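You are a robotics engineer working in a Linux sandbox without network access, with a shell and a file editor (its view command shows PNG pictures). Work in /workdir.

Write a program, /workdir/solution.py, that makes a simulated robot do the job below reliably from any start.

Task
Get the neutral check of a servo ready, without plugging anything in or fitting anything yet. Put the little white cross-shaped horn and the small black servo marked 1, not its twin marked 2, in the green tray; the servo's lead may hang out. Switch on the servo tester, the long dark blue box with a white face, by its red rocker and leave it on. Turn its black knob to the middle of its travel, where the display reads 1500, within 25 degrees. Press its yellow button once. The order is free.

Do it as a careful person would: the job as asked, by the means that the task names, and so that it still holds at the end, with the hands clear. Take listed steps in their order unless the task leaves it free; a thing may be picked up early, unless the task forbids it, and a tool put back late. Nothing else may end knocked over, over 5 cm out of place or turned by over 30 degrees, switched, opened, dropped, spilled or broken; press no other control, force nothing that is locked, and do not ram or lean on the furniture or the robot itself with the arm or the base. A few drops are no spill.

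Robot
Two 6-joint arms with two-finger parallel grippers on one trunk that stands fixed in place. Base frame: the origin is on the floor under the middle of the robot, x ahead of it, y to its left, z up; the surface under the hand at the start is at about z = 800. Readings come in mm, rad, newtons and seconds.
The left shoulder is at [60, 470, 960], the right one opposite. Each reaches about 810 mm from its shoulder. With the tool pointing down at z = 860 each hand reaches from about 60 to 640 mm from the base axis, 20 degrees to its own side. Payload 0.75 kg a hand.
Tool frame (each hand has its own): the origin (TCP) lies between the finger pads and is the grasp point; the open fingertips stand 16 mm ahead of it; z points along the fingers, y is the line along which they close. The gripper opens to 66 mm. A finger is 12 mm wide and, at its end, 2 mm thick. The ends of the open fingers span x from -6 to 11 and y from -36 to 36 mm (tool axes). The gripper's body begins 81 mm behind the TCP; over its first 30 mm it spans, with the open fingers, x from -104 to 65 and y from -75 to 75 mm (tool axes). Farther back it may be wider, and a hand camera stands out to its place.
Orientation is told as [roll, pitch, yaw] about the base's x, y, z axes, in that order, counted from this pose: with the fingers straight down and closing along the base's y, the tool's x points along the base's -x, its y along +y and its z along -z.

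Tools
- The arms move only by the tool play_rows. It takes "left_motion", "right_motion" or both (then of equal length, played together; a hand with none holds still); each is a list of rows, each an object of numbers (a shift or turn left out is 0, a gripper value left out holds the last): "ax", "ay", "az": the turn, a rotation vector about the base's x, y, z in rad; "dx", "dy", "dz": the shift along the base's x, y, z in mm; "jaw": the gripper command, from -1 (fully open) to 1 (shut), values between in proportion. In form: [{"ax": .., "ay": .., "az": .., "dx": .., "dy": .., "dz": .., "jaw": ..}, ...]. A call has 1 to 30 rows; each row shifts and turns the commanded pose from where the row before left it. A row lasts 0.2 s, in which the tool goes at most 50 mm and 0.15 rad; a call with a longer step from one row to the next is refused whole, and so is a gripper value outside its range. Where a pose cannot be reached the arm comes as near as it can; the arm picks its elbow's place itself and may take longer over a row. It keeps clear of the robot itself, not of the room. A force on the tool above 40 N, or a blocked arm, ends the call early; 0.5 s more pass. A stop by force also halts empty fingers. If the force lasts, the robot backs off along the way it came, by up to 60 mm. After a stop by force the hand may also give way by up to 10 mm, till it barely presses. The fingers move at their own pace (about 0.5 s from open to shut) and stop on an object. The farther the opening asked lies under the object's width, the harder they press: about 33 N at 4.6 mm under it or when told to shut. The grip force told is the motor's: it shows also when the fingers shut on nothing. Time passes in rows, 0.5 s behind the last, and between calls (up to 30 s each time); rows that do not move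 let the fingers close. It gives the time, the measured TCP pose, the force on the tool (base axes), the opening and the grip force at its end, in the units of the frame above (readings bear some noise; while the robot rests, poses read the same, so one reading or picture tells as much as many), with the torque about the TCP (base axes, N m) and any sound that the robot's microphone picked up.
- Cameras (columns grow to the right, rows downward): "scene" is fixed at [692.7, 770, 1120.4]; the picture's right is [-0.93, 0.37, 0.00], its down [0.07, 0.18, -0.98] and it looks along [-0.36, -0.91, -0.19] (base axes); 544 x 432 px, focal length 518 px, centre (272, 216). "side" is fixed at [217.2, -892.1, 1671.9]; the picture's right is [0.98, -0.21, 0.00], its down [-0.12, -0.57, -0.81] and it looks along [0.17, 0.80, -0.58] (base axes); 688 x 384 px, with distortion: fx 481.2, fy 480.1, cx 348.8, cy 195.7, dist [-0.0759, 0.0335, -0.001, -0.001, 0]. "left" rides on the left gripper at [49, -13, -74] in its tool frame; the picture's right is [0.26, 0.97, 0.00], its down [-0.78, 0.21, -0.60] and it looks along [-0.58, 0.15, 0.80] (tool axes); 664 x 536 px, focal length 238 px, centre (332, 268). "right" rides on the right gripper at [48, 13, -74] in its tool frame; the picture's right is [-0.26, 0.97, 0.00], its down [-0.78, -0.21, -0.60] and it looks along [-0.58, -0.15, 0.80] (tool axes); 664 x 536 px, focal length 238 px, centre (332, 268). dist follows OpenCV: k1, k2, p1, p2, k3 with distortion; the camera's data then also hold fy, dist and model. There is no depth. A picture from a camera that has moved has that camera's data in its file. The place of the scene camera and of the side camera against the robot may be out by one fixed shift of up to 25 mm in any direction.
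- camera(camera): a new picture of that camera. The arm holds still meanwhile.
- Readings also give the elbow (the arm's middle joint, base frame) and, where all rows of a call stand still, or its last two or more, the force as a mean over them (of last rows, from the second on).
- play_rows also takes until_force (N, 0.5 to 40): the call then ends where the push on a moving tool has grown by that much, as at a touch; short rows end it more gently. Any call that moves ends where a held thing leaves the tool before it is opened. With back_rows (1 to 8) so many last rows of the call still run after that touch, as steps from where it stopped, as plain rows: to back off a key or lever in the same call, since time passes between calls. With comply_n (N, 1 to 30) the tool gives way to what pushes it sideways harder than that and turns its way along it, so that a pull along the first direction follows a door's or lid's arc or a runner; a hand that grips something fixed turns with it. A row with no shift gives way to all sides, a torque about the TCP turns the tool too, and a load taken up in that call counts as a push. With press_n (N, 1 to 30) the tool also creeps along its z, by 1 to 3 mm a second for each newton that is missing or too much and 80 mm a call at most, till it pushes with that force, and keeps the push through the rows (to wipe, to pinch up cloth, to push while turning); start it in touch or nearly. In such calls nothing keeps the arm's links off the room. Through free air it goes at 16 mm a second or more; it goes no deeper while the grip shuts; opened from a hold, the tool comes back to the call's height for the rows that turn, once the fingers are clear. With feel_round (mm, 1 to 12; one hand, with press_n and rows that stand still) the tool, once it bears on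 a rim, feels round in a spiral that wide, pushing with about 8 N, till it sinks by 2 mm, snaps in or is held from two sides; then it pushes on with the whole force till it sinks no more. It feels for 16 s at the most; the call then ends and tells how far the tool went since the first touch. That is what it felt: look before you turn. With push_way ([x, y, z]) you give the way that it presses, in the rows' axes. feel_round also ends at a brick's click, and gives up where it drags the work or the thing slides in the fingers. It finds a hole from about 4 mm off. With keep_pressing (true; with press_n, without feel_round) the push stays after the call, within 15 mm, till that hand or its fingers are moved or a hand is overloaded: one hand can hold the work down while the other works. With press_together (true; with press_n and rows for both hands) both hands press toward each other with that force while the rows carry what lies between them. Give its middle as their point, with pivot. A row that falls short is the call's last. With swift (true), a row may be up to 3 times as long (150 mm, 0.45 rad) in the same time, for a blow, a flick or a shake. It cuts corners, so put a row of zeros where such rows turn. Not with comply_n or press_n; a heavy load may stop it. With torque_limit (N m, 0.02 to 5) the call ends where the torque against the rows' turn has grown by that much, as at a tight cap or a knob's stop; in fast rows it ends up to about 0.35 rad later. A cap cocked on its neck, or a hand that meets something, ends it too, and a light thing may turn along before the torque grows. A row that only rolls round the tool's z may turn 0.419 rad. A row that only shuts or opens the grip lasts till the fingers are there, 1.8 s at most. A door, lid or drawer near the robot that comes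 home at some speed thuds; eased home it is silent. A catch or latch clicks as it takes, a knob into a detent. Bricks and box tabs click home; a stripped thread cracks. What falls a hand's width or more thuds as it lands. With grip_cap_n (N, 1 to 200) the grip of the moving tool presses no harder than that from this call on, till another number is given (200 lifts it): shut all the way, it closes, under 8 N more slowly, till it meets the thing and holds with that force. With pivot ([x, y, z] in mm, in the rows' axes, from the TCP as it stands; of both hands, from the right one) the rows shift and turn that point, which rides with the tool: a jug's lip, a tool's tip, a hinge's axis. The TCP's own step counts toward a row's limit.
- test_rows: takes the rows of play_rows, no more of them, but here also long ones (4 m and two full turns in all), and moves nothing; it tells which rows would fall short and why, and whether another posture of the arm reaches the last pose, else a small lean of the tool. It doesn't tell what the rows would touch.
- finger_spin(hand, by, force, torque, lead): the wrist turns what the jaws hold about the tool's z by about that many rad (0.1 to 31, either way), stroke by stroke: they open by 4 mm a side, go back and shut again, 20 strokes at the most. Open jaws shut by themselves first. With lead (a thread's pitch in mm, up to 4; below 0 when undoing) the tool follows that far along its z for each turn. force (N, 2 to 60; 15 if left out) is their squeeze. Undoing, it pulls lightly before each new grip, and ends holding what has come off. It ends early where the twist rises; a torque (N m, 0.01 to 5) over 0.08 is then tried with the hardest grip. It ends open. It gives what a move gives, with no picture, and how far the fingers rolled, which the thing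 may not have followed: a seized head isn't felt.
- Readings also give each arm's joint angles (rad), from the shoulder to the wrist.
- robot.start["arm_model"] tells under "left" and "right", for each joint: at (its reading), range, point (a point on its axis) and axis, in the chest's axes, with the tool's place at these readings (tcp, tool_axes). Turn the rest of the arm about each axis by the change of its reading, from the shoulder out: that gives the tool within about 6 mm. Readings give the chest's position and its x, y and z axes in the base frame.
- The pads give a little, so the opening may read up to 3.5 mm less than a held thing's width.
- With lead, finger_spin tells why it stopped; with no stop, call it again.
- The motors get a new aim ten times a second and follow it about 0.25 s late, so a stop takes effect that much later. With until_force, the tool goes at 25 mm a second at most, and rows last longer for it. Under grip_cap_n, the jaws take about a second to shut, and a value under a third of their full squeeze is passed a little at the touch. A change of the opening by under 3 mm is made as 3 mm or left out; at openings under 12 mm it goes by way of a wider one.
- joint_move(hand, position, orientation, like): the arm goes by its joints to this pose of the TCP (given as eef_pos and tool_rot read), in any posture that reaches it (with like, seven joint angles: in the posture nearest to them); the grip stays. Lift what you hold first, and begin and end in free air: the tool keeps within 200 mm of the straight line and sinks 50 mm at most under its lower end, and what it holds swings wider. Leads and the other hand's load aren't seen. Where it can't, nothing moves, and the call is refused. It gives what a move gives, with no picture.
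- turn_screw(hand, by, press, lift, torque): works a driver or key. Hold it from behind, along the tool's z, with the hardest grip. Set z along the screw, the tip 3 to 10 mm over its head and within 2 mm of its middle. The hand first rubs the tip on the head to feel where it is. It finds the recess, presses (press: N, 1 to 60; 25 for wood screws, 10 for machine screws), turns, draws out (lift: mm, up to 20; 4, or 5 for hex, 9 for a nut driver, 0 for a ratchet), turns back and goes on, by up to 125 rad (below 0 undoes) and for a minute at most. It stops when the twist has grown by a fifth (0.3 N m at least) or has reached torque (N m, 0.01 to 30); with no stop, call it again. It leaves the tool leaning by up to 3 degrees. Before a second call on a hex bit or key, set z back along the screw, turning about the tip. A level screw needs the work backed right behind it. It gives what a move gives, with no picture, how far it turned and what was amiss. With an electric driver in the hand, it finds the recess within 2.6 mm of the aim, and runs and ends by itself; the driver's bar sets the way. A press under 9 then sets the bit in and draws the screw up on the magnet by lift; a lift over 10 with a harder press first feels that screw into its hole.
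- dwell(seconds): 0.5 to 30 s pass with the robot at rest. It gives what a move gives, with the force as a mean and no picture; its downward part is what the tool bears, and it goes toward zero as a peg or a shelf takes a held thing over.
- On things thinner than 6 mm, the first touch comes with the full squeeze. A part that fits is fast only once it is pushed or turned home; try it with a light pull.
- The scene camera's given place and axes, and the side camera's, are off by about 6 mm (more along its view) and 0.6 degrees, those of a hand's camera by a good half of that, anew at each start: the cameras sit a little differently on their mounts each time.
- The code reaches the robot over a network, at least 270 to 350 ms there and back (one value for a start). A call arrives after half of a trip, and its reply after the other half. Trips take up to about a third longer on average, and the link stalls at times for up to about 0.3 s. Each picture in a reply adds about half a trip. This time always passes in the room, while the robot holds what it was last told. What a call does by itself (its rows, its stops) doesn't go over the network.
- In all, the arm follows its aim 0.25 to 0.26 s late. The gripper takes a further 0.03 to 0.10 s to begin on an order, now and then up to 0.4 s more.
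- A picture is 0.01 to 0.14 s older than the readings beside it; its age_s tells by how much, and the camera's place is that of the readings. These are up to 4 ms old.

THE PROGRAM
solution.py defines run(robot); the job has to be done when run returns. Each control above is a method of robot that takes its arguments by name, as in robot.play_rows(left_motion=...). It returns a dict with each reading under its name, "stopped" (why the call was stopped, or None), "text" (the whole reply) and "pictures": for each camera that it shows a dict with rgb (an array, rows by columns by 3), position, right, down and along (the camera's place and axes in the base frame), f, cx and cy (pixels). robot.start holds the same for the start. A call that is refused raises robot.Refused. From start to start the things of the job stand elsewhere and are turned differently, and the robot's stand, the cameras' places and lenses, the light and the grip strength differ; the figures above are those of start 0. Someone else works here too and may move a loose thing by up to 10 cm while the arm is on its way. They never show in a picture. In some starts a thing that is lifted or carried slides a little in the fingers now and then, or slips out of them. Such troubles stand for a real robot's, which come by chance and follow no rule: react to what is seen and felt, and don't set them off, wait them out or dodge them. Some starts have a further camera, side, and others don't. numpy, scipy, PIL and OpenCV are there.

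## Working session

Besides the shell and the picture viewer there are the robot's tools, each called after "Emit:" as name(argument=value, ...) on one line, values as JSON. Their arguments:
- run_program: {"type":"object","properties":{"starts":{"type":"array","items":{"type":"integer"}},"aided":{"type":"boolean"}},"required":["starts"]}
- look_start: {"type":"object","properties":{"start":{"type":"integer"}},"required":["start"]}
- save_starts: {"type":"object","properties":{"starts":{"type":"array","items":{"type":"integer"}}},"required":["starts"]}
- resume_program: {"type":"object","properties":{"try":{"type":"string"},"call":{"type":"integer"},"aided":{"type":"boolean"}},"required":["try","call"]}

Start 0 reads:
time_s: 0.0
left_eef_pos: [314.8, 163.9, 1056.7]
left_tool_rot: [0.011, 0.007, 0.0]
left_force: [-0.6, -0.6, 0.9]
left_torque: [0.04, 0.07, 0.02]
left_finger_gap: 65.9
left_grip_force: 0.1
left_joint angles: [0.878, 0.14, 0.0, 1.407, 0.0, 1.607, 0.876]
left_elbow: [123.9, 393.1, 1249.0]
right_eef_pos: [278.7, -79.1, 1056.3]
right_tool_rot: [-0.01, 0.007, 0.002]
right_force: [0.7, -0.5, -0.4]
right_torque: [0.05, 0.01, 0.01]
right_finger_gap: 65.9
right_grip_force: 0.0
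right_joint angles: [1.059, 0.325, 0.0, 1.145, 0.002, 1.686, 1.058]
right_elbow: [134.0, -337.1, 1225.0]
chest position: [0.2, 0.0, 960.1]
chest axes: [[1.0, -0.0002, 0.0], [0.0002, 1.0, 0.0], [0.0, 0.0, 1.0]]
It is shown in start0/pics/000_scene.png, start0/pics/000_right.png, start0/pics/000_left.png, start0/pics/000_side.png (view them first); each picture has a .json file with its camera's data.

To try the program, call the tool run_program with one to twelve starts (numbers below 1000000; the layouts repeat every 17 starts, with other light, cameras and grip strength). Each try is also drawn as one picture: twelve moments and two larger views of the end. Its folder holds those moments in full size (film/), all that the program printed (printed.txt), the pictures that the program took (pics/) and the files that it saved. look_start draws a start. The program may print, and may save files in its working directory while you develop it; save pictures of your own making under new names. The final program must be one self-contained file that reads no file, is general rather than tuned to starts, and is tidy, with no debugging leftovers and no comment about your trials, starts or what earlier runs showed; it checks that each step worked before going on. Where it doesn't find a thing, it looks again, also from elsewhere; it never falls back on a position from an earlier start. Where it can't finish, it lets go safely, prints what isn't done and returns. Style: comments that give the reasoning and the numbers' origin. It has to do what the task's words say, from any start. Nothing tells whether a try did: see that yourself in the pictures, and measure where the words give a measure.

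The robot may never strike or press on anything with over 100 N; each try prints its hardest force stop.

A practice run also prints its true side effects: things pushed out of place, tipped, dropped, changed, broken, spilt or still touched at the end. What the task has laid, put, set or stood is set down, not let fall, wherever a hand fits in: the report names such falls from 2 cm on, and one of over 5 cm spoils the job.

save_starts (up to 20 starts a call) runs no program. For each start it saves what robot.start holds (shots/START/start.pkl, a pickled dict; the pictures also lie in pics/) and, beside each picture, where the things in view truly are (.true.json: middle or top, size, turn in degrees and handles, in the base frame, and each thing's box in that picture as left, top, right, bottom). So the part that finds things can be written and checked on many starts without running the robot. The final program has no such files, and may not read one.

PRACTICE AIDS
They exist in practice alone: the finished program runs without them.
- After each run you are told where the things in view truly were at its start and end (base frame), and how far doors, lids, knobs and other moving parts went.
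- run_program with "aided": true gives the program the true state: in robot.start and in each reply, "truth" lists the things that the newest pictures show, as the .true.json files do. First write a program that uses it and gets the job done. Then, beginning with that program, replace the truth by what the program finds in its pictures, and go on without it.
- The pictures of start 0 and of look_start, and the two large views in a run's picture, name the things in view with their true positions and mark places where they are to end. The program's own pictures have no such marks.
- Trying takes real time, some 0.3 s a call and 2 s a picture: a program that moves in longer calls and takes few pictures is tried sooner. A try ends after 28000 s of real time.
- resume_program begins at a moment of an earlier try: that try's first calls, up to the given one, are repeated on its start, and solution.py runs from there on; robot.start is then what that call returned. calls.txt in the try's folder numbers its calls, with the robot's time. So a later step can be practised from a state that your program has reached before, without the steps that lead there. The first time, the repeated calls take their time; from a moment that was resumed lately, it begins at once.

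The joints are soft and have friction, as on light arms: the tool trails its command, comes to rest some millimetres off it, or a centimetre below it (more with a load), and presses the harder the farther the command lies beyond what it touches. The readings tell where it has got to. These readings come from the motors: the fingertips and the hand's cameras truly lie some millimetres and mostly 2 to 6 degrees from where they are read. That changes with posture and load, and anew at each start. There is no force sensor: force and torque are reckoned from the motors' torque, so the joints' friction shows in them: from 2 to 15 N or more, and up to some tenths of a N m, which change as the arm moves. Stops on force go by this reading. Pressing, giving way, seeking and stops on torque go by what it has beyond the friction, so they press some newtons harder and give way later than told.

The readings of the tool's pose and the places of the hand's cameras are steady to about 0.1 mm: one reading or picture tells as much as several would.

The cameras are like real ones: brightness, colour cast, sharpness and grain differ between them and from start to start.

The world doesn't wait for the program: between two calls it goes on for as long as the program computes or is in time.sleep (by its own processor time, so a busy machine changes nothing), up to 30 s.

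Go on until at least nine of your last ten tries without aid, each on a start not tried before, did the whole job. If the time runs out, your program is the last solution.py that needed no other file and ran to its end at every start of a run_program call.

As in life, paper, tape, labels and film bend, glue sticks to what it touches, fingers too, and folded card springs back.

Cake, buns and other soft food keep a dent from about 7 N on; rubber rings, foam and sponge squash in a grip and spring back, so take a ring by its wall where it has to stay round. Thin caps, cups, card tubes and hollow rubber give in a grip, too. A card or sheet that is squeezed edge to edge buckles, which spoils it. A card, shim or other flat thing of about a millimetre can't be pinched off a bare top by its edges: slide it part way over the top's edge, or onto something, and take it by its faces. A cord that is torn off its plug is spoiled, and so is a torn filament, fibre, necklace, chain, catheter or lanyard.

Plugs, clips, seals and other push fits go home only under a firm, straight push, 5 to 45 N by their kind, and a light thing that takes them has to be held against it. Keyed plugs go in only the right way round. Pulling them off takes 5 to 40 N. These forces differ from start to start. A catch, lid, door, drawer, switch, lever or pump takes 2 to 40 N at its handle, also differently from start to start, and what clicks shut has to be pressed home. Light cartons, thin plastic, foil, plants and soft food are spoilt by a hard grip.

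```bash
cd /workdir; ls -laR . | head -60; nproc; free -g; python3 -V; python3 -c "import cv2, scipy, numpy; print(cv2.__version__, scipy.__version__, numpy.__version__)"
```

```text
.:
total 16
drwxr-xr-x  4 agent agent 4096 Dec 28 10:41 .
drwxr-xr-x 22 root  root  4096 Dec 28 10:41 ..
drwxr-xr-x  2 agent agent 4096 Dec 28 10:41 pics
drwxr-xr-x  3 agent agent 4096 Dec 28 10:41 start0

./pics:
total 8
drwxr-xr-x 2 agent agent 4096 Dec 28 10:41 .
drwxr-xr-x 4 agent agent 4096 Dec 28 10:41 ..

./start0:
total 12
drwxr-xr-x 3 agent agent 4096 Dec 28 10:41 .
drwxr-xr-x 4 agent agent 4096 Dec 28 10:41 ..
drwxr-xr-x 2 agent agent 4096 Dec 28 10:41 pics

./start0/pics:
total 1700
drwxr-xr-x 2 agent agent   4096 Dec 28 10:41 .
drwxr-xr-x 3 agent agent   4096 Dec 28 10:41 ..
-rw-r--r-- 1 agent agent    194 Jan  1  1970 000_left.json
-rw-r--r-- 1 agent agent 577126 Jan  1  1970 000_left.png
-rw-r--r-- 1 agent agent    198 Jan  1  1970 000_right.json
-rw-r--r-- 1 agent agent 490614 Jan  1  1970 000_right.png
-rw-r--r-- 1 agent agent    192 Jan  1  1970 000_scene.json
-rw-r--r-- 1 agent agent 307976 Jan  1  1970 000_scene.png
-rw-r--r-- 1 agent agent    274 Jan  1  1970 000_side.json
-rw-r--r-- 1 agent agent 335223 Jan  1  1970 000_side.png
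2
               total        used        free      shared  buff/cache   available
Mem:               3           0           3           0           0           3
Swap:              0           0           0
Python 3.13.15
4.12.0 1.16.1 2.3.5
```

View /workdir/start0/pics/000_scene.png

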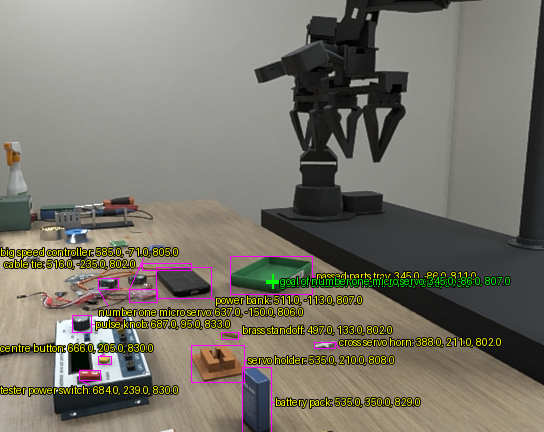

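View /workdir/start0/pics/000_right.png

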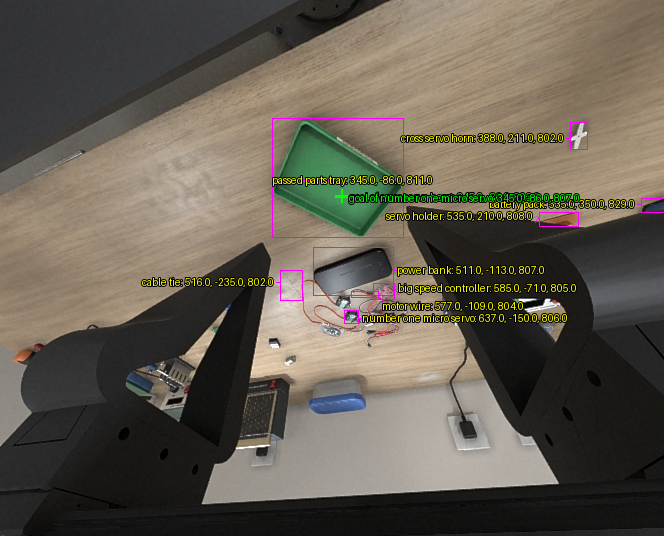

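View /workdir/start0/pics/000_left.png

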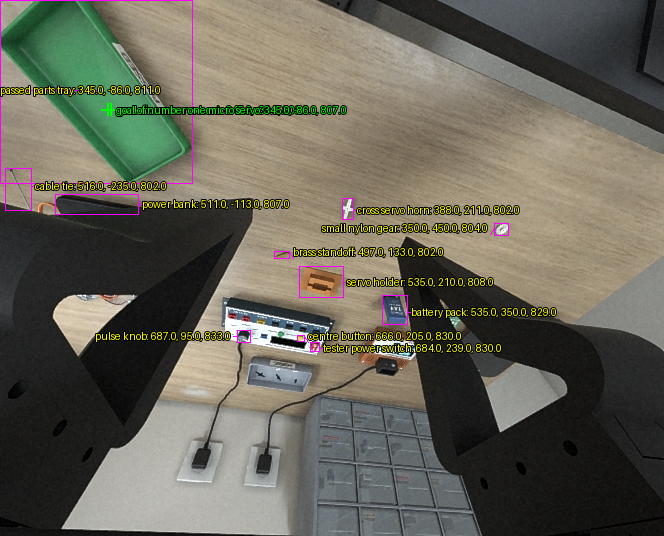

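View /workdir/start0/pics/000_side.png

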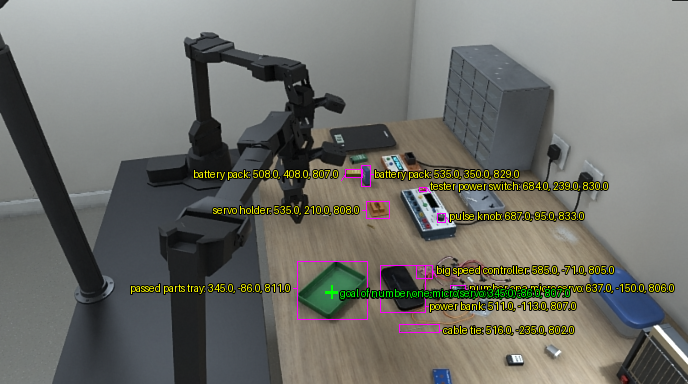

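Emit:
save_starts(starts=[0,1,2,3,4,5,6,7,8,9,10,11,12,13,14,15,16])

```text
shots/0: start.pkl, pics/000_scene.true.json, pics/000_right.true.json, pics/000_left.true.json, pics/000_side.true.json
shots/1: start.pkl, pics/000_scene.true.json, pics/000_right.true.json, pics/000_left.true.json, pics/000_side.true.json
shots/2: start.pkl, pics/000_scene.true.json, pics/000_right.true.json, pics/000_left.true.json, pics/000_side.true.json
shots/3: start.pkl, pics/000_scene.true.json, pics/000_right.true.json, pics/000_left.true.json, pics/000_side.true.json
shots/4: start.pkl, pics/000_scene.true.json, pics/000_right.true.json, pics/000_left.true.json, pics/000_side.true.json
shots/5: start.pkl, pics/000_scene.true.json, pics/000_right.true.json, pics/000_left.true.json, pics/000_side.true.json
shots/6: start.pkl, pics/000_scene.true.json, pics/000_right.true.json, pics/000_left.true.json, pics/000_side.true.json
shots/7: start.pkl, pics/000_scene.true.json, pics/000_right.true.json, pics/000_left.true.json, pics/000_side.true.json
shots/8: start.pkl, pics/000_scene.true.json, pics/000_right.true.json, pics/000_left.true.json, pics/000_side.true.json
shots/9: start.pkl, pics/000_scene.true.json, pics/000_right.true.json, pics/000_left.true.json, pics/000_side.true.json
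shots/10: start.pkl, pics/000_scene.true.json, pics/000_right.true.json, pics/000_left.true.json, pics/000_side.true.json
shots/11: start.pkl, pics/000_scene.true.json, pics/000_right.true.json, pics/000_left.true.json, pics/000_side.true.json
shots/12: start.pkl, pics/000_scene.true.json, pics/000_right.true.json, pics/000_left.true.json, pics/000_side.true.json
shots/13: start.pkl, pics/000_scene.true.json, pics/000_right.true.json, pics/000_left.true.json, pics/000_side.true.json
shots/14: start.pkl, pics/000_scene.true.json, pics/000_right.true.json, pics/000_left.true.json, pics/000_side.true.json
shots/15: start.pkl, pics/000_scene.true.json, pics/000_right.true.json, pics/000_left.true.json, pics/000_side.true.json
shots/16: start.pkl, pics/000_scene.true.json, pics/000_right.true.json, pics/000_left.true.json, pics/000_side.true.json
```

```bash
cd /workdir; cat start0/pics/*.json; pip list 2>/dev/null; which gcc g++ cc
```

```text
{"position": [266.8, 150.0, 1129.7], "right": [-0.2537, 0.9672, 0.0109], "down": [0.7803, 0.198, 0.5932], "along": [0.5717, 0.1589, -0.805], "f": 238.2, "cx": 332.0, "cy": 268.0, "age_s": 0.117}{"position": [229.5, -64.7, 1130.2], "right": [0.2561, 0.9666, -0.0115], "down": [0.7803, -0.1996, 0.5927], "along": [0.5705, -0.1608, -0.8053], "f": 238.2, "cx": 332.0, "cy": 268.0, "age_s": 0.099}{"position": [692.7, 770.0, 1120.4], "right": [-0.93, 0.3675, 0.0], "down": [0.0692, 0.1751, -0.9821], "along": [-0.361, -0.9134, -0.1882], "f": 518.2, "cx": 272.0, "cy": 216.0, "age_s": 0.11}{"position": [217.2, -892.1, 1671.9], "right": [0.9769, -0.2137, 0.0], "down": [-0.1239, -0.5663, -0.8148], "along": [0.1741, 0.796, -0.5797], "f": 481.2, "cx": 348.8, "cy": 195.7, "fy": 480.1, "dist": [-0.0759, 0.0335, -0.001, -0.001, 0], "model": "radial", "age_s":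 0.102}which: no gcc in (/usr/local/sbin:/usr/local/bin:/usr/sbin:/usr/bin:/sbin:/bin)
which: no g++ in (/usr/local/sbin:/usr/local/bin:/usr/sbin:/usr/bin:/sbin:/bin)
which: no cc in (/usr/local/sbin:/usr/local/bin:/usr/sbin:/usr/bin:/sbin:/bin)
```

```bash
cd /workdir; ls -la shots/0 shots/0/pics; cat shots/0/pics/000_side.true.json; echo; python3 -c "
import pickle
s=pickle.load(open('shots/0/start.pkl','rb'))
for k,v in s.items():
    if k=='pictures':
        for c,p in v.items(): print(c,{a:(b.shape if hasattr(b,'shape') else b) for a,b in p.items()})
    else: print(k,repr(v))
"; python3 -c "
import pkgutil
print([m.name for m in pkgutil.iter_modules() if 'site-packages' in str(m.module_finder)])"
```

```text
shots/0:
total 3568
drwxr-xr-x  3 agent agent    4096 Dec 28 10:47 .
drwxr-xr-x 19 agent agent    4096 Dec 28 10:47 ..
drwxr-xr-x  2 agent agent    4096 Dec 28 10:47 pics
-rw-r--r--  1 agent agent 3638123 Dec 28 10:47 start.pkl

shots/0/pics:
total 1720
drwxr-xr-x 2 agent agent   4096 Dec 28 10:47 .
drwxr-xr-x 3 agent agent   4096 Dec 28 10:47 ..
-rw-r--r-- 1 agent agent    194 Jan  1  1970 000_left.json
-rw-r--r-- 1 agent agent 585597 Jan  1  1970 000_left.png
-rw-r--r-- 1 agent agent   2810 Jan  1  1970 000_left.true.json
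-rw-r--r-- 1 agent agent    198 Jan  1  1970 000_right.json
-rw-r--r-- 1 agent agent 493597 Jan  1  1970 000_right.png
-rw-r--r-- 1 agent agent   2760 Jan  1  1970 000_right.true.json
-rw-r--r-- 1 agent agent    192 Jan  1  1970 000_scene.json
-rw-r--r-- 1 agent agent 299025 Jan  1  1970 000_scene.png
-rw-r--r-- 1 agent agent   2842 Jan  1  1970 000_scene.true.json
-rw-r--r-- 1 agent agent    274 Jan  1  1970 000_side.json
-rw-r--r-- 1 agent agent 332509 Jan  1  1970 000_side.png
-rw-r--r-- 1 agent agent   2789 Jan  1  1970 000_side.true.json
{"time_s": 0.0, "things": [{"name": "cross servo horn", "centre": [388.0, 211.0, 802.0], "size": [32.0, 17.0, 4.0], "yaw": 4.0, "tilt": 0, "foot_top_z": [800.0, 804.0]}, {"name": "passed parts tray", "top": [345.0, -86.0, 803.0], "size": [136.0, 86.0], "yaw": -140.0}, {"name": "number one micro servo", "centre": [637.0, -150.0, 806.0], "size": [32.0, 12.0, 28.0], "yaw": -40.0, "tilt": 90, "foot_top_z": [800.0, 812.0], "box": [450, 285, 465, 296]}, {"name": "passed parts tray", "centre": [345.0, -86.0, 811.0], "size": [150.0, 100.0, 22.0], "yaw": -140.0, "tilt": 0, "foot_top_z": [800.0, 822.0], "box": [297, 261, 367, 319]}, {"name": "tester power switch", "centre": [684.0, 239.0, 830.0], "handles": [[689.0, 239.0, 834.0]], "moves": "turns", "axis": [0.0, 1.0, 0.0], "pivot": [684.0, 239.0, 829.0], "now": -0.0, "shut_open": [0.0, 24.0], "box": [419, 187, 426, 191]}, {"name": "pulse knob", "centre": [687.0, 95.0, 833.0], "handles": [[687.0, 95.0, 834.0]], "moves": "turns", "axis": [0.0, 0.0, -1.0], "pivot": [687.0, 95.0, 826.0], "now": 67.5, "shut_open": [0.0, 270.0], "box": [437, 213, 445, 222]}, {"name": "centre button", "centre": [666.0, 205.0, 830.0], "handles": [[666.0, 205.0, 832.0]], "moves": "slides", "axis": [0.0, 0.0, -1.0], "now":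 -0.0, "shut_open": [0.0, 2.0]}, {"name": "brass standoff", "centre": [497.0, 133.0, 802.0], "size": [26.0, 5.0, 5.0], "yaw": -50.0, "tilt": 0, "foot_top_z": [800.0, 805.0]}, {"name": "servo holder", "centre": [535.0, 210.0, 808.0], "size": [68.0, 52.0, 16.0], "yaw": -90.0, "tilt": 0, "foot_top_z": [800.0, 815.0], "box": [366, 201, 389, 218]}, {"name": "power bank", "centre": [511.0, -113.0, 807.0], "size": [140.0, 68.0, 14.0], "yaw": -85.0, "tilt": 0, "foot_top_z": [800.0, 814.0], "box": [380, 265, 425, 312]}, {"name": "battery pack", "centre": [535.0, 350.0, 829.0], "size": [31.0, 15.0, 58.0], "yaw": -80.0, "tilt": 0, "foot_top_z": [800.0, 858.0], "box": [361, 165, 370, 186]}, {"name": "cable tie", "centre": [516.0, -235.0, 802.0], "size": [4.0, 100.0, 3.0], "yaw": 91.0, "tilt": 0, "foot_top_z": [800.0, 803.0], "box": [399, 324, 439, 332]}, {"name": "small nylon gear", "centre": [350.0, 450.0, 804.0], "size": [18.0, 18.0, 8.0], "yaw": -90.0, "tilt": 0, "foot_top_z": [800.0, 808.0]}, {"name": "motor wire", "centre": [577.0, -109.0, 804.0], "corners": [[589.0, -83.0, 807.0], [589.0, -83.0, 807.0], [570.0, -128.0, 801.0], [577.0, -134.0, 802.0]], "top_z": 807.0}, {"name": "big speed controller", "centre": [585.0, -71.0, 805.0], "size": [37.0, 30.0, 9.0], "yaw": -63.0, "tilt": 0, "foot_top_z": [800.0, 809.0], "box": [416, 265, 432, 278]}, {"name": "battery pack", "centre": [508.0, 408.0, 807.0], "size": [31.0, 15.0, 58.0], "yaw": -104.0, "tilt": 90, "foot_top_z": [800.0, 815.0], "box": [345, 169, 362, 177]}]}
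stopped None
text 'time_s: 0.0\nleft_eef_pos: [314.8, 163.9, 1056.7]\nleft_tool_rot: [0.011, 0.007, 0.0]\nleft_force: [-0.6, -0.6, 0.9]\nleft_torque: [0.04, 0.07, 0.02]\nleft_finger_gap: 65.9\nleft_grip_force: 0.1\nleft_joint angles: [0.878, 0.14, 0.0, 1.407, 0.0, 1.607, 0.876]\nleft_elbow: [123.9, 393.1, 1249.0]\nright_eef_pos: [278.7, -79.1, 1056.3]\nright_tool_rot: [-0.01, 0.007, 0.002]\nright_force: [0.7, -0.5, -0.4]\nright_torque: [0.05, 0.01, 0.01]\nright_finger_gap: 65.9\nright_grip_force: 0.0\nright_joint angles: [1.059, 0.325, 0.0, 1.145, 0.002, 1.686, 1.058]\nright_elbow: [134.0, -337.1, 1225.0]\nchest position: [0.2, 0.0, 960.1]\nchest axes: [[1.0, -0.0002, 0.0], [0.0002, 1.0, 0.0], [0.0, 0.0, 1.0]]'
time_s 0.0
left_eef_pos [314.8, 163.9, 1056.7]
left_tool_rot [0.011, 0.007, 0.0]
left_force [-0.6, -0.6, 0.9]
left_torque [0.04, 0.07, 0.02]
left_finger_gap 65.9
left_grip_force 0.1
left_joint angles [0.878, 0.14, 0.0, 1.407, 0.0, 1.607, 0.876]
left_elbow [123.9, 393.1, 1249.0]
right_eef_pos [278.7, -79.1, 1056.3]
right_tool_rot [-0.01, 0.007, 0.002]
right_force [0.7, -0.5, -0.4]
right_torque [0.05, 0.01, 0.01]
right_finger_gap 65.9
right_grip_force 0.0
right_joint angles [1.059, 0.325, 0.0, 1.145, 0.002, 1.686, 1.058]
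right_elbow [134.0, -337.1, 1225.0]
chest position [0.2, 0.0, 960.1]
chest axes [[1.0, -0.0002, 0.0], [0.0002, 1.0, 0.0], [0.0, 0.0, 1.0]]
scene {'position': (3,), 'right': (3,), 'down': (3,), 'along': (3,), 'f': 518.2, 'cx': 272.0, 'cy': 216.0, 'age_s': 0.11, 'rgb': (432, 544, 3)}
right {'position': (3,), 'right': (3,), 'down': (3,), 'along': (3,), 'f': 238.2, 'cx': 332.0, 'cy': 268.0, 'age_s': 0.099, 'rgb': (536, 664, 3)}
left {'position': (3,), 'right': (3,), 'down': (3,), 'along': (3,), 'f': 238.2, 'cx': 332.0, 'cy': 268.0, 'age_s': 0.117, 'rgb': (536, 664, 3)}
side {'position': (3,), 'right': (3,), 'down': (3,), 'along': (3,), 'f': 481.2, 'cx': 348.8, 'cy': 195.7, 'fy': 480.1, 'dist': (5,), 'model': 'radial', 'age_s': 0.102, 'rgb': (384, 688, 3)}
arm_model {'left': {'at': [0.8772, 0.13963, 0.00017, 1.40639, -0.00052, 1.60797, 0.87581], 'range': [[-3.05433, 3.05433], [-1.81514, 1.22173], [0.0, 0.0], [0.03491, 3.10669], [-3.05433, 3.05433], [-1.8326, 2.19911], [-3.05433, 3.05433]], 'point': [[60.0, 470.0, -48.0], [60.0, 470.0, 0.0], [60.0, 470.0, 0.0], [124.4, 392.6, 288.8], [252.2, 238.8, 293.8], [316.1, 162.0, 296.3], [315.3, 163.0, 191.5]], 'axis': [[0.0, 0.0, -1.0], [0.769, 0.6393, 0.0], [0.0, 0.0, 0.0], [0.769, 0.6393, 0.0], [-0.6391, 0.7687, -0.0249], [0.7689, 0.6393, 0.0006], [0.0073, -0.0097, 0.9999]], 'slides': [False, False, False, False, False, False, False], 'tcp': [314.7, 163.9, 96.6], 'tool_axes': [[-1.0, 0.0006, 0.0065], [0.0006, 1.0, 0.0097], [-0.0065, 0.0097, -0.9999]]}, 'right': {'at': [1.06029, 0.32411, 0.0, 1.14476, 0.00244, 1.68529, 1.05802], 'range': [[-3.05433, 3.05433], [-1.81514, 1.22173], [0.0, 0.0], [0.03491, 3.10669], [-3.05433, 3.05433], [-1.8326, 2.19911], [-3.05433, 3.05433]], 'point': [[60.0, -470.0, -48.1], [60.0, -470.0, 0.0], [60.0,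 -470.0, 0.0], [134.3, -337.4, 265.4], [231.5, -163.8, 285.8], [280.1, -77.0, 296.0], [279.2, -78.0, 191.3]], 'axis': [[0.0, 0.0, 1.0], [-0.8725, 0.4887, 0.0], [0.0, 0.0, 0.0], [-0.8725, 0.4887, 0.0], [0.4861, 0.8679, 0.1019], [-0.8726, 0.4885, 0.0025], [-0.0083, -0.0097, -0.9999]], 'slides': [False, False, False, False, False, False, False], 'tcp': [278.5, -79.0, 96.3], 'tool_axes': [[-1.0, -0.0016, 0.0075], [-0.0016, 1.0, -0.0096], [-0.0075, -0.0097, -0.9999]]}}
['OpenGL', 'PIL', 'absl', 'etils', 'fsspec', 'glfw', 'importlib_resources', 'mujoco', 'numpy', 'scipy', 'typing_extensions', 'zipp']
```

```bash
cd /workdir; mkdir -p dev; cat > dev/summ.py <<'E'
import json,glob,pickle,sys
for i in range(17):
    s=pickle.load(open(f'shots/{i}/start.pkl','rb'))
    print('=====',i,list(s['pictures']), s['left_eef_pos'], s['right_eef_pos'], s['chest position'], s['arm_model']['left']['point'][1], [ (c,p['rgb'].shape,p['f']) for c,p in s['pictures'].items()], s['pictures']['scene']['position'])
    t=json.load(open(f'shots/{i}/pics/000_left.true.json'))
    for th in t['things']:
        n=th['name']
        if any(k in n for k in ['servo','tray','tester','knob','button']):
            print('   ',{k:v for k,v in th.items() if k not in('box','foot_top_z','moves','shut_open')})
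    print('    others:',[ (th['name'],th.get('centre')) for th in t['things'] if not any(k in th['name'] for k in ['servo','tray','tester','knob','button'])])
E
python3 dev/summ.py | cut -c1-700 | head -100
```

```text
===== 0 ['scene', 'right', 'left', 'side'] [314.8, 163.9, 1056.7] [278.7, -79.1, 1056.3] [0.2, 0.0, 960.1] [60.0, 470.0, 0.0] [('scene', (432, 544, 3), 518.2), ('right', (536, 664, 3), 238.2), ('left', (536, 664, 3), 238.2), ('side', (384, 688, 3), 481.2)] [ 692.7  770.  1120.4]
    {'name': 'cross servo horn', 'centre': [388.0, 211.0, 802.0], 'size': [32.0, 17.0, 4.0], 'yaw': 4.0, 'tilt': 0}
    {'name': 'passed parts tray', 'top': [345.0, -86.0, 803.0], 'size': [136.0, 86.0], 'yaw': -140.0}
    {'name': 'number one micro servo', 'centre': [637.0, -150.0, 806.0], 'size': [32.0, 12.0, 28.0], 'yaw': -40.0, 'tilt': 90}
    {'name': 'passed parts tray', 'centre': [345.0, -86.0, 811.0], 'size': [150.0, 100.0, 22.0], 'yaw': -140.0, 'tilt': 0}
    {'name': 'tester power switch', 'centre': [684.0, 239.0, 830.0], 'handles': [[689.0, 239.0, 834.0]], 'axis': [0.0, 1.0, 0.0], 'pivot': [684.0, 239.0, 829.0], 'now': -0.0}
    {'name': 'pulse knob', 'centre': [687.0, 95.0, 833.0], 'handles': [[687.0, 95.0, 834.0]], 'axis': [0.0, 0.0, -1.0], 'pivot': [687.0, 95.0, 826.0], 'now': 67.5}
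    {'name': 'centre button', 'centre': [666.0, 205.0, 830.0], 'handles': [[666.0, 205.0, 832.0]], 'axis': [0.0, 0.0, -1.0], 'now': -0.0}
    {'name': 'servo holder', 'centre': [535.0, 210.0, 808.0], 'size': [68.0, 52.0, 16.0], 'yaw': -90.0, 'tilt': 0}
    others: [('brass standoff', [497.0, 133.0, 802.0]), ('power bank', [511.0, -113.0, 807.0]), ('battery pack', [535.0, 350.0, 829.0]), ('cable tie', [516.0, -235.0, 802.0]), ('small nylon gear', [350.0, 450.0, 804.0]), ('motor wire', [577.0, -109.0, 804.0]), ('big speed controller', [585.0, -71.0, 805.0]), ('battery pack', [508.0, 408.0, 807.0])]
===== 1 ['scene', 'right', 'left', 'side'] [286.6, 209.0, 1136.6] [278.4, -80.9, 1056.5] [-0.1, -0.0, 959.9] [60.0, 470.0, 0.0] [('scene', (432, 544, 3), 583.2), ('right', (536, 664, 3), 238.2), ('left', (536, 664, 3), 238.2), ('side', (384, 688, 3), 366.0)] [ 329.4 -713.4 1269.7]
    {'name': 'cross servo horn', 'centre': [353.0, 277.0, 802.0], 'size': [32.0, 17.0, 4.0], 'yaw': -42.0, 'tilt': 0}
    {'name': 'passed parts tray', 'top': [284.0, -12.0, 803.0], 'size': [136.0, 86.0], 'yaw': 94.0}
    {'name': 'number one micro servo', 'centre': [637.0, -150.0, 806.0], 'size': [32.0, 12.0, 28.0], 'yaw': -40.0, 'tilt': 90}
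    {'name': 'passed parts tray', 'centre': [284.0, -12.0, 811.0], 'size': [150.0, 100.0, 22.0], 'yaw': 94.0, 'tilt': 0}
    {'name': 'tester power switch', 'centre': [684.0, 239.0, 830.0], 'handles': [[689.0, 239.0, 834.0]], 'axis': [0.0, 1.0, 0.0], 'pivot': [684.0, 239.0, 829.0], 'now': -0.0}
    {'name': 'pulse knob', 'centre': [687.0, 95.0, 833.0], 'handles': [[687.0, 95.0, 834.0]], 'axis': [0.0, 0.0, -1.0], 'pivot': [687.0, 95.0, 826.0], 'now': 67.5}
    {'name': 'centre button', 'centre': [666.0, 205.0, 830.0], 'handles': [[666.0, 205.0, 832.0]], 'axis': [0.0, 0.0, -1.0], 'now': -0.0}
    {'name': 'number two micro servo', 'centre': [585.0, -152.0, 806.0], 'size': [32.0, 12.0, 28.0], 'yaw': -39.0, 'tilt': 90}
    {'name': 'servo lead', 'centre': [567.0, -213.0, 803.0], 'corners': [[651.0, -220.0, 801.0], [519.0, -188.0, 801.0], [509.0, -210.0, 801.0], [629.0, -239.0, 806.0]], 'top_z': 808.0}
    {'name': 'servo holder', 'centre': [535.0, 210.0, 808.0], 'size': [68.0, 52.0, 16.0], 'yaw': -90.0, 'tilt': 0}
    others: [('power bank', [511.0, -113.0, 807.0]), ('cable tie', [516.0, -235.0, 802.0]), ('motor wire', [571.0, -111.0, 803.0]), ('motor wire', [577.0, -109.0, 804.0]), ('big speed controller', [585.0, -71.0, 805.0]), ('brass standoff', [497.0, 133.0, 802.0])]
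===== 2 ['scene', 'right', 'left', 'side'] [338.7, 305.9, 1107.5] [290.1, -0.9, 1054.8] [0.1, -0.1, 960.0] [60.0, 470.0, 0.0] [('scene', (432, 544, 3), 551.9), ('right', (536, 664, 3), 238.2), ('left', (536, 664, 3), 238.2), ('side', (384, 688, 3), 481.2)] [ 841.2 -614.  1134.8]
    {'name': 'cross servo horn', 'centre': [357.0, 270.0, 802.0], 'size': [32.0, 17.0, 4.0], 'yaw': -110.0, 'tilt': 0}
    {'name': 'passed parts tray', 'top': [391.0, 155.0, 803.0], 'size': [136.0, 86.0], 'yaw': 32.0}
    {'name': 'number one micro servo', 'centre': [637.0, -100.0, 806.0], 'size': [32.0, 12.0, 28.0], 'yaw': -40.0, 'tilt': 90}
    {'name': 'passed parts tray', 'centre': [391.0, 155.0, 811.0], 'size': [150.0, 100.0, 22.0], 'yaw': 32.0, 'tilt': 0}
    {'name': 'tester power switch', 'centre': [684.0, 289.0, 830.0], 'handles': [[689.0, 289.0, 834.0]], 'axis': [0.0, 1.0, 0.0], 'pivot': [684.0, 289.0, 829.0], 'now': -0.0}
    {'name': 'pulse knob', 'centre': [687.0, 145.0, 833.0], 'handles': [[687.0, 145.0, 834.0]], 'axis': [0.0, 0.0, -1.0], 'pivot': [687.0, 145.0, 826.0], 'now': 67.5}
    {'name': 'centre button', 'centre': [666.0, 255.0, 830.0], 'handles': [[666.0, 255.0, 832.0]], 'axis': [0.0, 0.0, -1.0], 'now': -0.0}
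    {'name': 'servo holder', 'centre': [535.0, 260.0, 808.0], 'size': [68.0, 52.0, 16.0], 'yaw': -90.0, 'tilt': 0}
    others: [('power bank', [511.0, -63.0, 807.0]), ('battery pack', [535.0, 400.0, 829.0]), ('small nylon gear', [350.0, 500.0, 804.0]), ('brass standoff', [497.0, 183.0, 802.0]), ('cable tie', [516.0, -185.0, 802.0]), ('battery pack', [508.0, 458.0, 807.0]), ('motor wire', [571.0, -61.0, 803.0]), ('motor wire', [577.0, -59.0, 804.0])]
===== 3 ['scene', 'right', 'left', 'side'] [293.2, 199.7, 1132.7] [286.6, -45.0, 1055.8] [-0.1, -0.0, 959.9] [60.0, 470.0, 0.0] [('scene', (432, 544, 3), 499.5), ('right', (536, 664, 3), 238.2), ('left', (536, 664, 3), 238.2), ('side', (384, 688, 3), 481.2)] [ 807.2 -612.1 1287.3]
    {'name': 'cross servo horn', 'centre': [373.0, 250.0, 802.0], 'size': [32.0, 17.0, 4.0], 'yaw': 90.0, 'tilt': 0}
    {'name': 'passed parts tray', 'top': [389.0, 119.0, 803.0], 'size': [136.0, 86.0], 'yaw': 117.0}
    {'name': 'number one micro servo', 'centre': [637.0, -150.0, 806.0], 'size': [32.0, 12.0, 28.0], 'yaw': -40.0, 'tilt': 90}
    {'name': 'passed parts tray', 'centre': [389.0, 119.0, 811.0], 'size': [150.0, 100.0, 22.0], 'yaw': 117.0, 'tilt': 0}
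    {'name': 'tester power switch', 'centre': [684.0, 239.0, 830.0], 'handles': [[689.0, 239.0, 834.0]], 'axis': [0.0, 1.0, 0.0], 'pivot': [684.0, 239.0, 829.0], 'now': -0.0}
    {'name': 'pulse knob', 'centre': [687.0, 95.0, 833.0], 'handles': [[687.0, 95.0, 834.0]], 'axis': [0.0, 0.0, -1.0], 'pivot': [687.0, 95.0, 826.0], 'now': 67.5}
    {'name': 'centre button', 'centre': [666.0, 205.0, 830.0], 'handles': [[666.0, 205.0, 832.0]], 'axis': [0.0, 0.0, -1.0], 'now': -0.0}
    {'name': 'servo holder', 'centre': [535.0, 210.0, 808.0], 'size': [68.0, 52.0, 16.0], 'yaw': -90.0, 'tilt': 0}
    {'name': 'number two micro servo', 'centre': [585.0, -152.0, 806.0], 'size': [32.0, 12.0, 28.0], 'yaw': -39.0, 'tilt': 90}
    others: [('power bank', [511.0, -113.0, 807.0]), ('brass standoff', [497.0, 133.0, 802.0]), ('motor wire', [571.0, -111.0, 803.0]), ('cable tie', [516.0, -235.0, 802.0]), ('motor wire', [577.0, -109.0, 804.0]), ('big speed controller', [585.0, -71.0, 805.0]), ('battery pack', [535.0, 350.0, 829.0])]
===== 4 ['scene', 'right', 'left', 'side'] [285.0, 211.0, 1130.3] [284.4, -56.8, 1055.3] [-0.1, -0.0, 960.0] [60.0, 470.0, 0.0] [('scene', (432, 544, 3), 593.5), ('right', (536, 664, 3), 238.2), ('left', (536, 664, 3), 238.2), ('side', (384, 688, 3), 387.4)] [ 148.  -684.4 1194.6]
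    {'name': 'cross servo horn', 'centre': [444.0, 189.0, 802.0], 'size': [32.0, 17.0, 4.0], 'yaw': 120.0, 'tilt': 0}
    {'name': 'passed parts tray', 'top': [330.0, 45.0, 803.0], 'size': [136.0, 86.0], 'yaw': 117.0}
    {'name': 'number one micro servo', 'centre': [637.0, -150.0, 806.0], 'size': [32.0, 12.0, 28.0], 'yaw': -40.0, 'tilt': 90}
    {'name': 'passed parts tray', 'centre': [330.0, 45.0, 811.0], 'size': [150.0, 100.0, 22.0], 'yaw': 117.0, 'tilt': 0}
    {'name': 'tester power switch', 'centre': [684.0, 239.0, 830.0], 'handles': [[689.0, 239.0, 834.0]], 'axis': [0.0, 1.0, 0.0], 'pivot': [684.0, 239.0, 829.0], 'now': -0.0}
    {'name': 'pulse knob', 'centre': [687.0, 95.0, 833.0], 'handles': [[687.0, 95.0, 834.0]], 'axis': [0.0, 0.0, -1.0], 'pivot': [687.0, 95.0, 826.0], 'now': 67.5}
    {'name': 'centre button', 'centre': [666.0, 205.0, 830.0], 'handles': [[666.0, 205.0, 832.0]], 'axis': [0.0, 0.0, -1.0], 'now': -0.0}
    {'name': 'number two micro servo', 'centre': [585.0, -152.0, 806.0], 'size': [32.0, 12.0, 28.0], 'yaw': -39.0, 'tilt': 90}
    {'name': 'servo lead', 'centre': [567.0, -213.0, 803.0], 'corners': [[651.0, -220.0, 801.0], [519.0, -188.0, 801.0], [509.0, -210.0, 801.0], [629.0, -238.0, 806.0]], 'top_z': 808.0}
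    {'name': 'servo holder', 'centre': [535.0, 210.0, 808.0], 'size': [68.0, 52.0, 16.0], 'yaw': -90.0, 'tilt': 0}
    others: [('power bank', [511.0, -113.0, 807.0]), ('cable tie', [516.0, -235.0, 802.0]), ('brass standoff', [497.0, 133.0, 802.0]), ('motor wire', [571.0, -111.0, 803.0]), ('motor wire', [577.0, -109.0, 804.0]), ('big speed controller', [585.0, -71.0, 805.0])]
===== 5 ['scene', 'right', 'left', 'side'] [329.0, 258.7, 1090.4] [277.5, -83.7, 1056.7] [0.0, 0.1, 960.0] [60.0, 470.0, 0.0] [('scene', (432, 544, 3), 505.7), ('right', (536, 664, 3), 238.2), ('left', (536, 664, 3), 238.2), ('side', (384, 688, 3), 382.5)] [ 353.3  826.6 1181.2]
    {'name': 'cross servo horn', 'centre': [343.0, 150.0, 802.0], 'size': [32.0, 17.0, 4.0], 'yaw': 121.0, 'tilt': 0}
    {'name': 'passed parts tray', 'top': [351.0, 6.0, 803.0], 'size': [136.0, 86.0], 'yaw': -122.0}
    {'name': 'number one micro servo', 'centre': [637.0, -150.0, 806.0], 'size': [32.0, 12.0, 28.0], 'yaw': -40.0, 'tilt': 90}
    {'name': 'passed parts tray', 'centre': [351.0, 6.0, 811.0], 'size': [150.0, 100.0, 22.0], 'yaw': -122.0, 'tilt': 0}
    {'name': 'tester power switch', 'centre': [684.0, 239.0, 830.0], 'handles': [[689.0, 239.0, 834.0]], 'axis': [0.0, 1.0, 0.0], 'pivot': [684.0, 239.0, 829.0], 'now': -0.0}
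    {'name': 'pulse knob', 'centre': [687.0, 95.0, 833.0], 'handles': [[687.0, 95.0, 834.0]], 'axis': [0.0, 0.0, -1.0], 'pivot': [687.0, 95.0, 826.0], 'now': 67.5}
    {'name': 'centre button', 'centre': [666.0, 205.0, 830.0], 'handles': [[666.0, 205.0, 832.0]], 'axis': [0.0, 0.0, -1.0], 'now': -0.0}
    {'name': 'servo holder', 'centre': [535.0, 210.0, 808.0], 'size': [68.0, 52.0, 16.0], 'yaw': -90.0, 'tilt': 0}
    others: [('power bank', [511.0, -113.0, 807.0]), ('battery pack', [535.0, 350.0, 829.0]), ('small nylon gear', [350.0, 450.0, 804.0]), ('brass standoff', [497.0, 133.0, 802.0]), ('battery pack', [508.0, 408.0, 807.0]), ('cable tie', [516.0, -235.0, 802.0]), ('motor wire', [571.0, -111.0, 803.0]), ('motor wire', [577.0, -109.0, 804.0])]
===== 6 ['scene', 'right', 'left', 'side'] [313.9, 164.6, 1057.1] [270.7, -103.7, 1084.2] [0.0, -0.0, 960.0] [60.0, 470.0, 0.0] [('scene', (432, 544, 3), 484.8), ('right', (536, 664, 3), 238.2), ('left', (536, 664, 3), 238.2), ('side', (384, 688, 3), 394.6)] [ 469.9  799.  1120.8]
    {'name': 'cross servo horn', 'centre': [343.0, 199.0, 802.0], 'size': [32.0, 17.0, 4.0], 'yaw': -109.0, 'tilt': 0}
    {'name': 'passed parts tray', 'top': [372.0, -94.0, 803.0], 'size': [136.0, 86.0], 'yaw': -86.0}
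    {'name': 'number one micro servo', 'centre': [637.0, -200.0, 806.0], 'size': [32.0, 12.0, 28.0], 'yaw': -40.0, 'tilt': 90}
    {'name': 'passed parts tray', 'centre': [372.0, -94.0, 811.0], 'size': [150.0, 100.0, 22.0], 'yaw': -86.0, 'tilt': 0}
    {'name': 'tester power switch', 'centre': [684.0, 189.0, 830.0], 'handles': [[689.0, 189.0, 834.0]], 'axis': [0.0, 1.0, 0.0], 'pivot': [684.0, 189.0, 829.0], 'now': -0.0}
    {'name': 'pulse knob', 'centre': [687.0, 45.0, 833.0], 'handles': [[687.0, 45.0, 834.0]], 'axis': [0.0, 0.0, -1.0], 'pivot': [687.0, 45.0, 826.0], 'now': 67.5}
    {'name': 'centre button', 'centre': [666.0, 155.0, 830.0], 'handles': [[666.0, 155.0, 832.0]], 'axis': [0.0, 0.0, -1.0], 'now': -0.0}
    {'name': 'servo holder', 'centre': [535.0, 160.0, 808.0], 'size': [68.0, 52.0, 16.0], 'yaw': -90.0, 'tilt': 0}
    others: [('brass standoff', [497.0, 83.0, 802.0]), ('battery pack', [535.0, 300.0, 829.0]), ('small nylon gear', [350.0, 400.0, 804.0]), ('power bank', [511.0, -163.0, 807.0]), ('battery pack', [508.0, 358.0, 807.0]), ('cable tie', [516.0, -285.0, 802.0]), ('motor wire', [571.0, -161.0, 803.0]), ('motor wire', [577.0, -159.0, 804.0])]
===== 7 ['scene', 'right', 'left', 'side'] [358.8, 215.7, 1056.8] [283.4, -61.2, 1055.3] [0.0, 0.0, 960.0] [60.0, 470.0, 0.0] [('scene', (432, 544, 3), 530.9), ('right', (536, 664, 3), 238.2), ('left', (536, 664, 3), 238.2), ('side', (384, 688, 3), 430.9)] [ 877.1 -619.5 1133.3]
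    {'name': 'cross servo horn', 'centre': [360.0, 106.0, 802.0], 'size': [32.0, 17.0, 4.0], 'yaw': -131.0, 'tilt': 0}
    {'name': 'passed parts tray', 'top': [329.0, -41.0, 803.0], 'size': [136.0, 86.0], 'yaw': -95.0}
    {'name': 'number one micro servo', 'centre': [637.0, -150.0, 806.0], 'size': [32.0, 12.0, 28.0], 'yaw': -40.0, 'tilt': 90}
    {'name': 'passed parts tray', 'centre': [329.0, -41.0, 811.0], 'size': [150.0, 100.0, 22.0], 'yaw': -95.0, 'tilt': 0}
    {'name': 'tester power switch', 'centre': [684.0, 239.0, 830.0], 'handles': [[689.0, 239.0, 834.0]], 'axis': [0.0, 1.0, 0.0], 'pivot': [684.0, 239.0, 829.0], 'now': -0.0}
    {'name': 'pulse knob', 'centre': [687.0, 95.0, 833.0], 'handles': [[687.0, 95.0, 834.0]], 'axis': [0.0, 0.0, -1.0], 'pivot': [687.0, 95.0, 826.0], 'now': 67.5}
    {'name': 'centre button', 'centre': [666.0, 205.0, 830.0], 'handles': [[666.0, 205.0, 832.0]], 'axis': [0.0, 0.0, -1.0], 'now': -0.0}
    {'name': 'servo holder', 'centre': [535.0, 210.0, 808.0], 'size': [68.0, 52.0, 16.0], 'yaw': -90.0, 'tilt': 0}
    {'name': 'sweep button', 'centre': [666.0, 165.0, 830.0], 'handles': [[666.0, 165.0, 832.0]], 'axis': [0.0, 0.0, -1.0], 'now': -0.0}
    others: [('brass standoff', [497.0, 133.0, 802.0]), ('battery pack', [535.0, 350.0, 829.0]), ('power bank', [511.0, -113.0, 807.0]), ('small nylon gear', [350.0, 450.0, 804.0]), ('battery pack', [508.0, 408.0, 807.0]), ('cable tie', [516.0, -235.0, 802.0]), ('motor wire', [571.0, -111.0, 803.0])]
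===== 8 ['scene', 'right', 'left', 'side'] [337.5, 247.3, 1079.6] [290.3, -1.2, 1054.5] [-0.0, -0.0, 959.9] [60.0, 470.0, 0.0] [('scene', (432, 544, 3), 548.8), ('right', (536, 664, 3), 238.2), ('left', (536, 664, 3), 238.2), ('side', (384, 688, 3), 428.7)] [ 921.2  628.1 1314.6]
    {'name': 'cross servo horn', 'centre': [353.0, 356.0, 802.0], 'size': [32.0, 17.0, 4.0], 'yaw': -31.0, 'tilt': 0}
    {'name': 'passed parts tray', 'top': [393.0, 120.0, 803.0], 'size': [136.0, 86.0], 'yaw': -21.0}
    {'name': 'number one micro servo', 'centre': [637.0, -100.0, 806.0], 'size': [32.0, 12.0, 28.0], 'yaw': -40.0, 'tilt': 90}
    {'name': 'passed parts tray', 'centre': [393.0, 120.0, 811.0], 'size': [150.0, 100.0, 22.0], 'yaw': -21.0, 'tilt': 0}
    {'name': 'tester power switch', 'centre': [684.0, 289.0, 830.0], 'handles': [[689.0, 289.0, 834.0]], 'axis': [0.0, 1.0, 0.0], 'pivot': [684.0, 289.0, 829.0], 'now': -0.0}
    {'name': 'pulse knob', 'centre': [687.0, 145.0, 833.0], 'handles': [[687.0, 145.0, 834.0]], 'axis': [0.0, 0.0, -1.0], 'pivot': [687.0, 145.0, 826.0], 'now': 67.5}
    {'name': 'centre button', 'centre': [666.0, 255.0, 830.0], 'handles': [[666.0, 255.0, 832.0]], 'axis': [0.0, 0.0, -1.0], 'now': -0.0}
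    {'name': 'servo holder', 'centre': [535.0, 260.0, 808.0], 'size': [68.0, 52.0, 16.0], 'yaw': -90.0, 'tilt': 0}
    others: [('brass standoff', [497.0, 183.0, 802.0]), ('power bank', [511.0, -63.0, 807.0]), ('battery pack', [535.0, 400.0, 829.0]), ('small nylon gear', [350.0, 500.0, 804.0]), ('battery pack', [508.0, 458.0, 807.0]), ('cable tie', [516.0, -185.0, 802.0]), ('motor wire', [571.0, -61.0, 803.0]), ('motor wire', [577.0, -59.0, 804.0])]
===== 9 ['scene', 'right', 'left', 'side'] [323.5, 265.8, 1108.9] [283.1, -63.7, 1055.5] [-0.0, 0.1, 960.1] [60.0, 470.0, 0.0] [('scene', (432, 544, 3), 519.3), ('right', (536, 664, 3), 238.2), ('left', (536, 664, 3), 238.2), ('side', (384, 688, 3), 373.0)] [ 529.5  822.6 1118.9]
    {'name': 'cross servo horn', 'centre': [396.0, 291.0, 802.0], 'size': [32.0, 17.0, 4.0], 'yaw': 90.0, 'tilt': 0}
    {'name': 'passed parts tray', 'top': [304.0, 130.0, 803.0], 'size': [136.0, 86.0], 'yaw': -61.0}
    {'name': 'number one micro servo', 'centre': [637.0, -150.0, 806.0], 'size': [32.0, 12.0, 28.0], 'yaw': -40.0, 'tilt': 90}
```

```bash
cd /workdir; cat > dev/summ.py <<'E'
import json,glob,pickle,sys
names=set()
for i in range(17):
    s=pickle.load(open(f'shots/{i}/start.pkl','rb'))
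    t=json.load(open(f'shots/{i}/pics/000_left.true.json'))
    d={}
    for th in t['things']:
        if 'centre' in th: d[th['name']]=th
        names.add(th['name'])
    g=lambda n:(d[n]['centre'],d[n].get('yaw',d[n].get('now'))) if n in d else None
    print(i,len(s['pictures']),g('cross servo horn'),g('passed parts tray'),g('number one micro servo'),g('number two micro servo'),g('pulse knob'))
print(names)
E
python3 dev/summ.py
python3 -c "
from PIL import Image
im=Image.open('shots/0/pics/000_left.png').crop((200,250,440,400)).resize((1200,750),Image.LANCZOS); im.save('/tmp/a.png')
im=Image.open('shots/1/pics/000_scene.png'); im.resize((1088,864),Image.LANCZOS).save('/tmp/b.png')
im=Image.open('shots/2/pics/000_scene.png'); im.resize((1088,864),Image.LANCZOS).save('/tmp/c.png')
"
```

```text
0 4 ([388.0, 211.0, 802.0], 4.0) ([345.0, -86.0, 811.0], -140.0) ([637.0, -150.0, 806.0], -40.0) None ([687.0, 95.0, 833.0], 67.5)
1 4 ([353.0, 277.0, 802.0], -42.0) ([284.0, -12.0, 811.0], 94.0) ([637.0, -150.0, 806.0], -40.0) ([585.0, -152.0, 806.0], -39.0) ([687.0, 95.0, 833.0], 67.5)
2 4 ([357.0, 270.0, 802.0], -110.0) ([391.0, 155.0, 811.0], 32.0) ([637.0, -100.0, 806.0], -40.0) None ([687.0, 145.0, 833.0], 67.5)
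3 4 ([373.0, 250.0, 802.0], 90.0) ([389.0, 119.0, 811.0], 117.0) ([637.0, -150.0, 806.0], -40.0) ([585.0, -152.0, 806.0], -39.0) ([687.0, 95.0, 833.0], 67.5)
4 4 ([444.0, 189.0, 802.0], 120.0) ([330.0, 45.0, 811.0], 117.0) ([637.0, -150.0, 806.0], -40.0) ([585.0, -152.0, 806.0], -39.0) ([687.0, 95.0, 833.0], 67.5)
5 4 ([343.0, 150.0, 802.0], 121.0) ([351.0, 6.0, 811.0], -122.0) ([637.0, -150.0, 806.0], -40.0) None ([687.0, 95.0, 833.0], 67.5)
6 4 ([343.0, 199.0, 802.0], -109.0) ([372.0, -94.0, 811.0], -86.0) ([637.0, -200.0, 806.0], -40.0) None ([687.0, 45.0, 833.0], 67.5)
7 4 ([360.0, 106.0, 802.0], -131.0) ([329.0, -41.0, 811.0], -95.0) ([637.0, -150.0, 806.0], -40.0) None ([687.0, 95.0, 833.0], 67.5)
8 4 ([353.0, 356.0, 802.0], -31.0) ([393.0, 120.0, 811.0], -21.0) ([637.0, -100.0, 806.0], -40.0) None ([687.0, 145.0, 833.0], 67.5)
9 4 ([396.0, 291.0, 802.0], 90.0) ([304.0, 130.0, 811.0], -61.0) ([637.0, -150.0, 806.0], -40.0) None ([687.0, 95.0, 833.0], 67.5)
10 4 ([355.0, 317.0, 802.0], -111.0) ([370.0, -15.0, 811.0], -72.0) ([637.0, -150.0, 806.0], -40.0) None ([687.0, 95.0, 833.0], 67.5)
11 4 ([406.0, 276.0, 802.0], -150.0) ([363.0, -27.0, 811.0], 19.0) ([637.0, -150.0, 806.0], -40.0) None ([687.0, 95.0, 833.0], 67.5)
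12 4 ([298.0, 275.0, 802.0], 31.0) ([298.0, 23.0, 811.0], 136.0) ([637.0, -150.0, 806.0], -40.0) None ([687.0, 95.0, 833.0], 67.5)
13 4 ([264.0, 217.0, 802.0], 163.0) ([281.0, 91.0, 811.0], -48.0) ([637.0, -150.0, 806.0], -40.0) ([585.0, -152.0, 806.0], -39.0) ([687.0, 95.0, 833.0], 67.5)
14 4 ([285.0, 216.0, 802.0], 144.0) ([323.0, 68.0, 811.0], -30.0) ([637.0, -150.0, 806.0], -40.0) None ([687.0, 95.0, 833.0], 67.5)
15 4 ([415.0, 64.0, 802.0], -104.0) ([302.0, 25.0, 811.0], -129.0) ([637.0, -150.0, 806.0], -40.0) None ([687.0, 95.0, 833.0], 67.5)
16 4 ([300.0, 238.0, 802.0], 154.0) ([374.0, 64.0, 811.0], 133.0) ([637.0, -150.0, 806.0], -40.0) ([585.0, -152.0, 806.0], -39.0) ([687.0, 95.0, 833.0], 67.5)
{'brass standoff', 'store button', 'pulse knob', 'number one micro servo', 'tester power switch', 'big speed controller', 'servo lead', 'passed parts tray', 'number two micro servo', 'cross servo horn', 'power bank', 'charge button', 'small nylon gear', 'battery pack', 'servo holder', 'motor wire', 'sweep button', 'centre button', 'battery lead', 'cable tie'}
```

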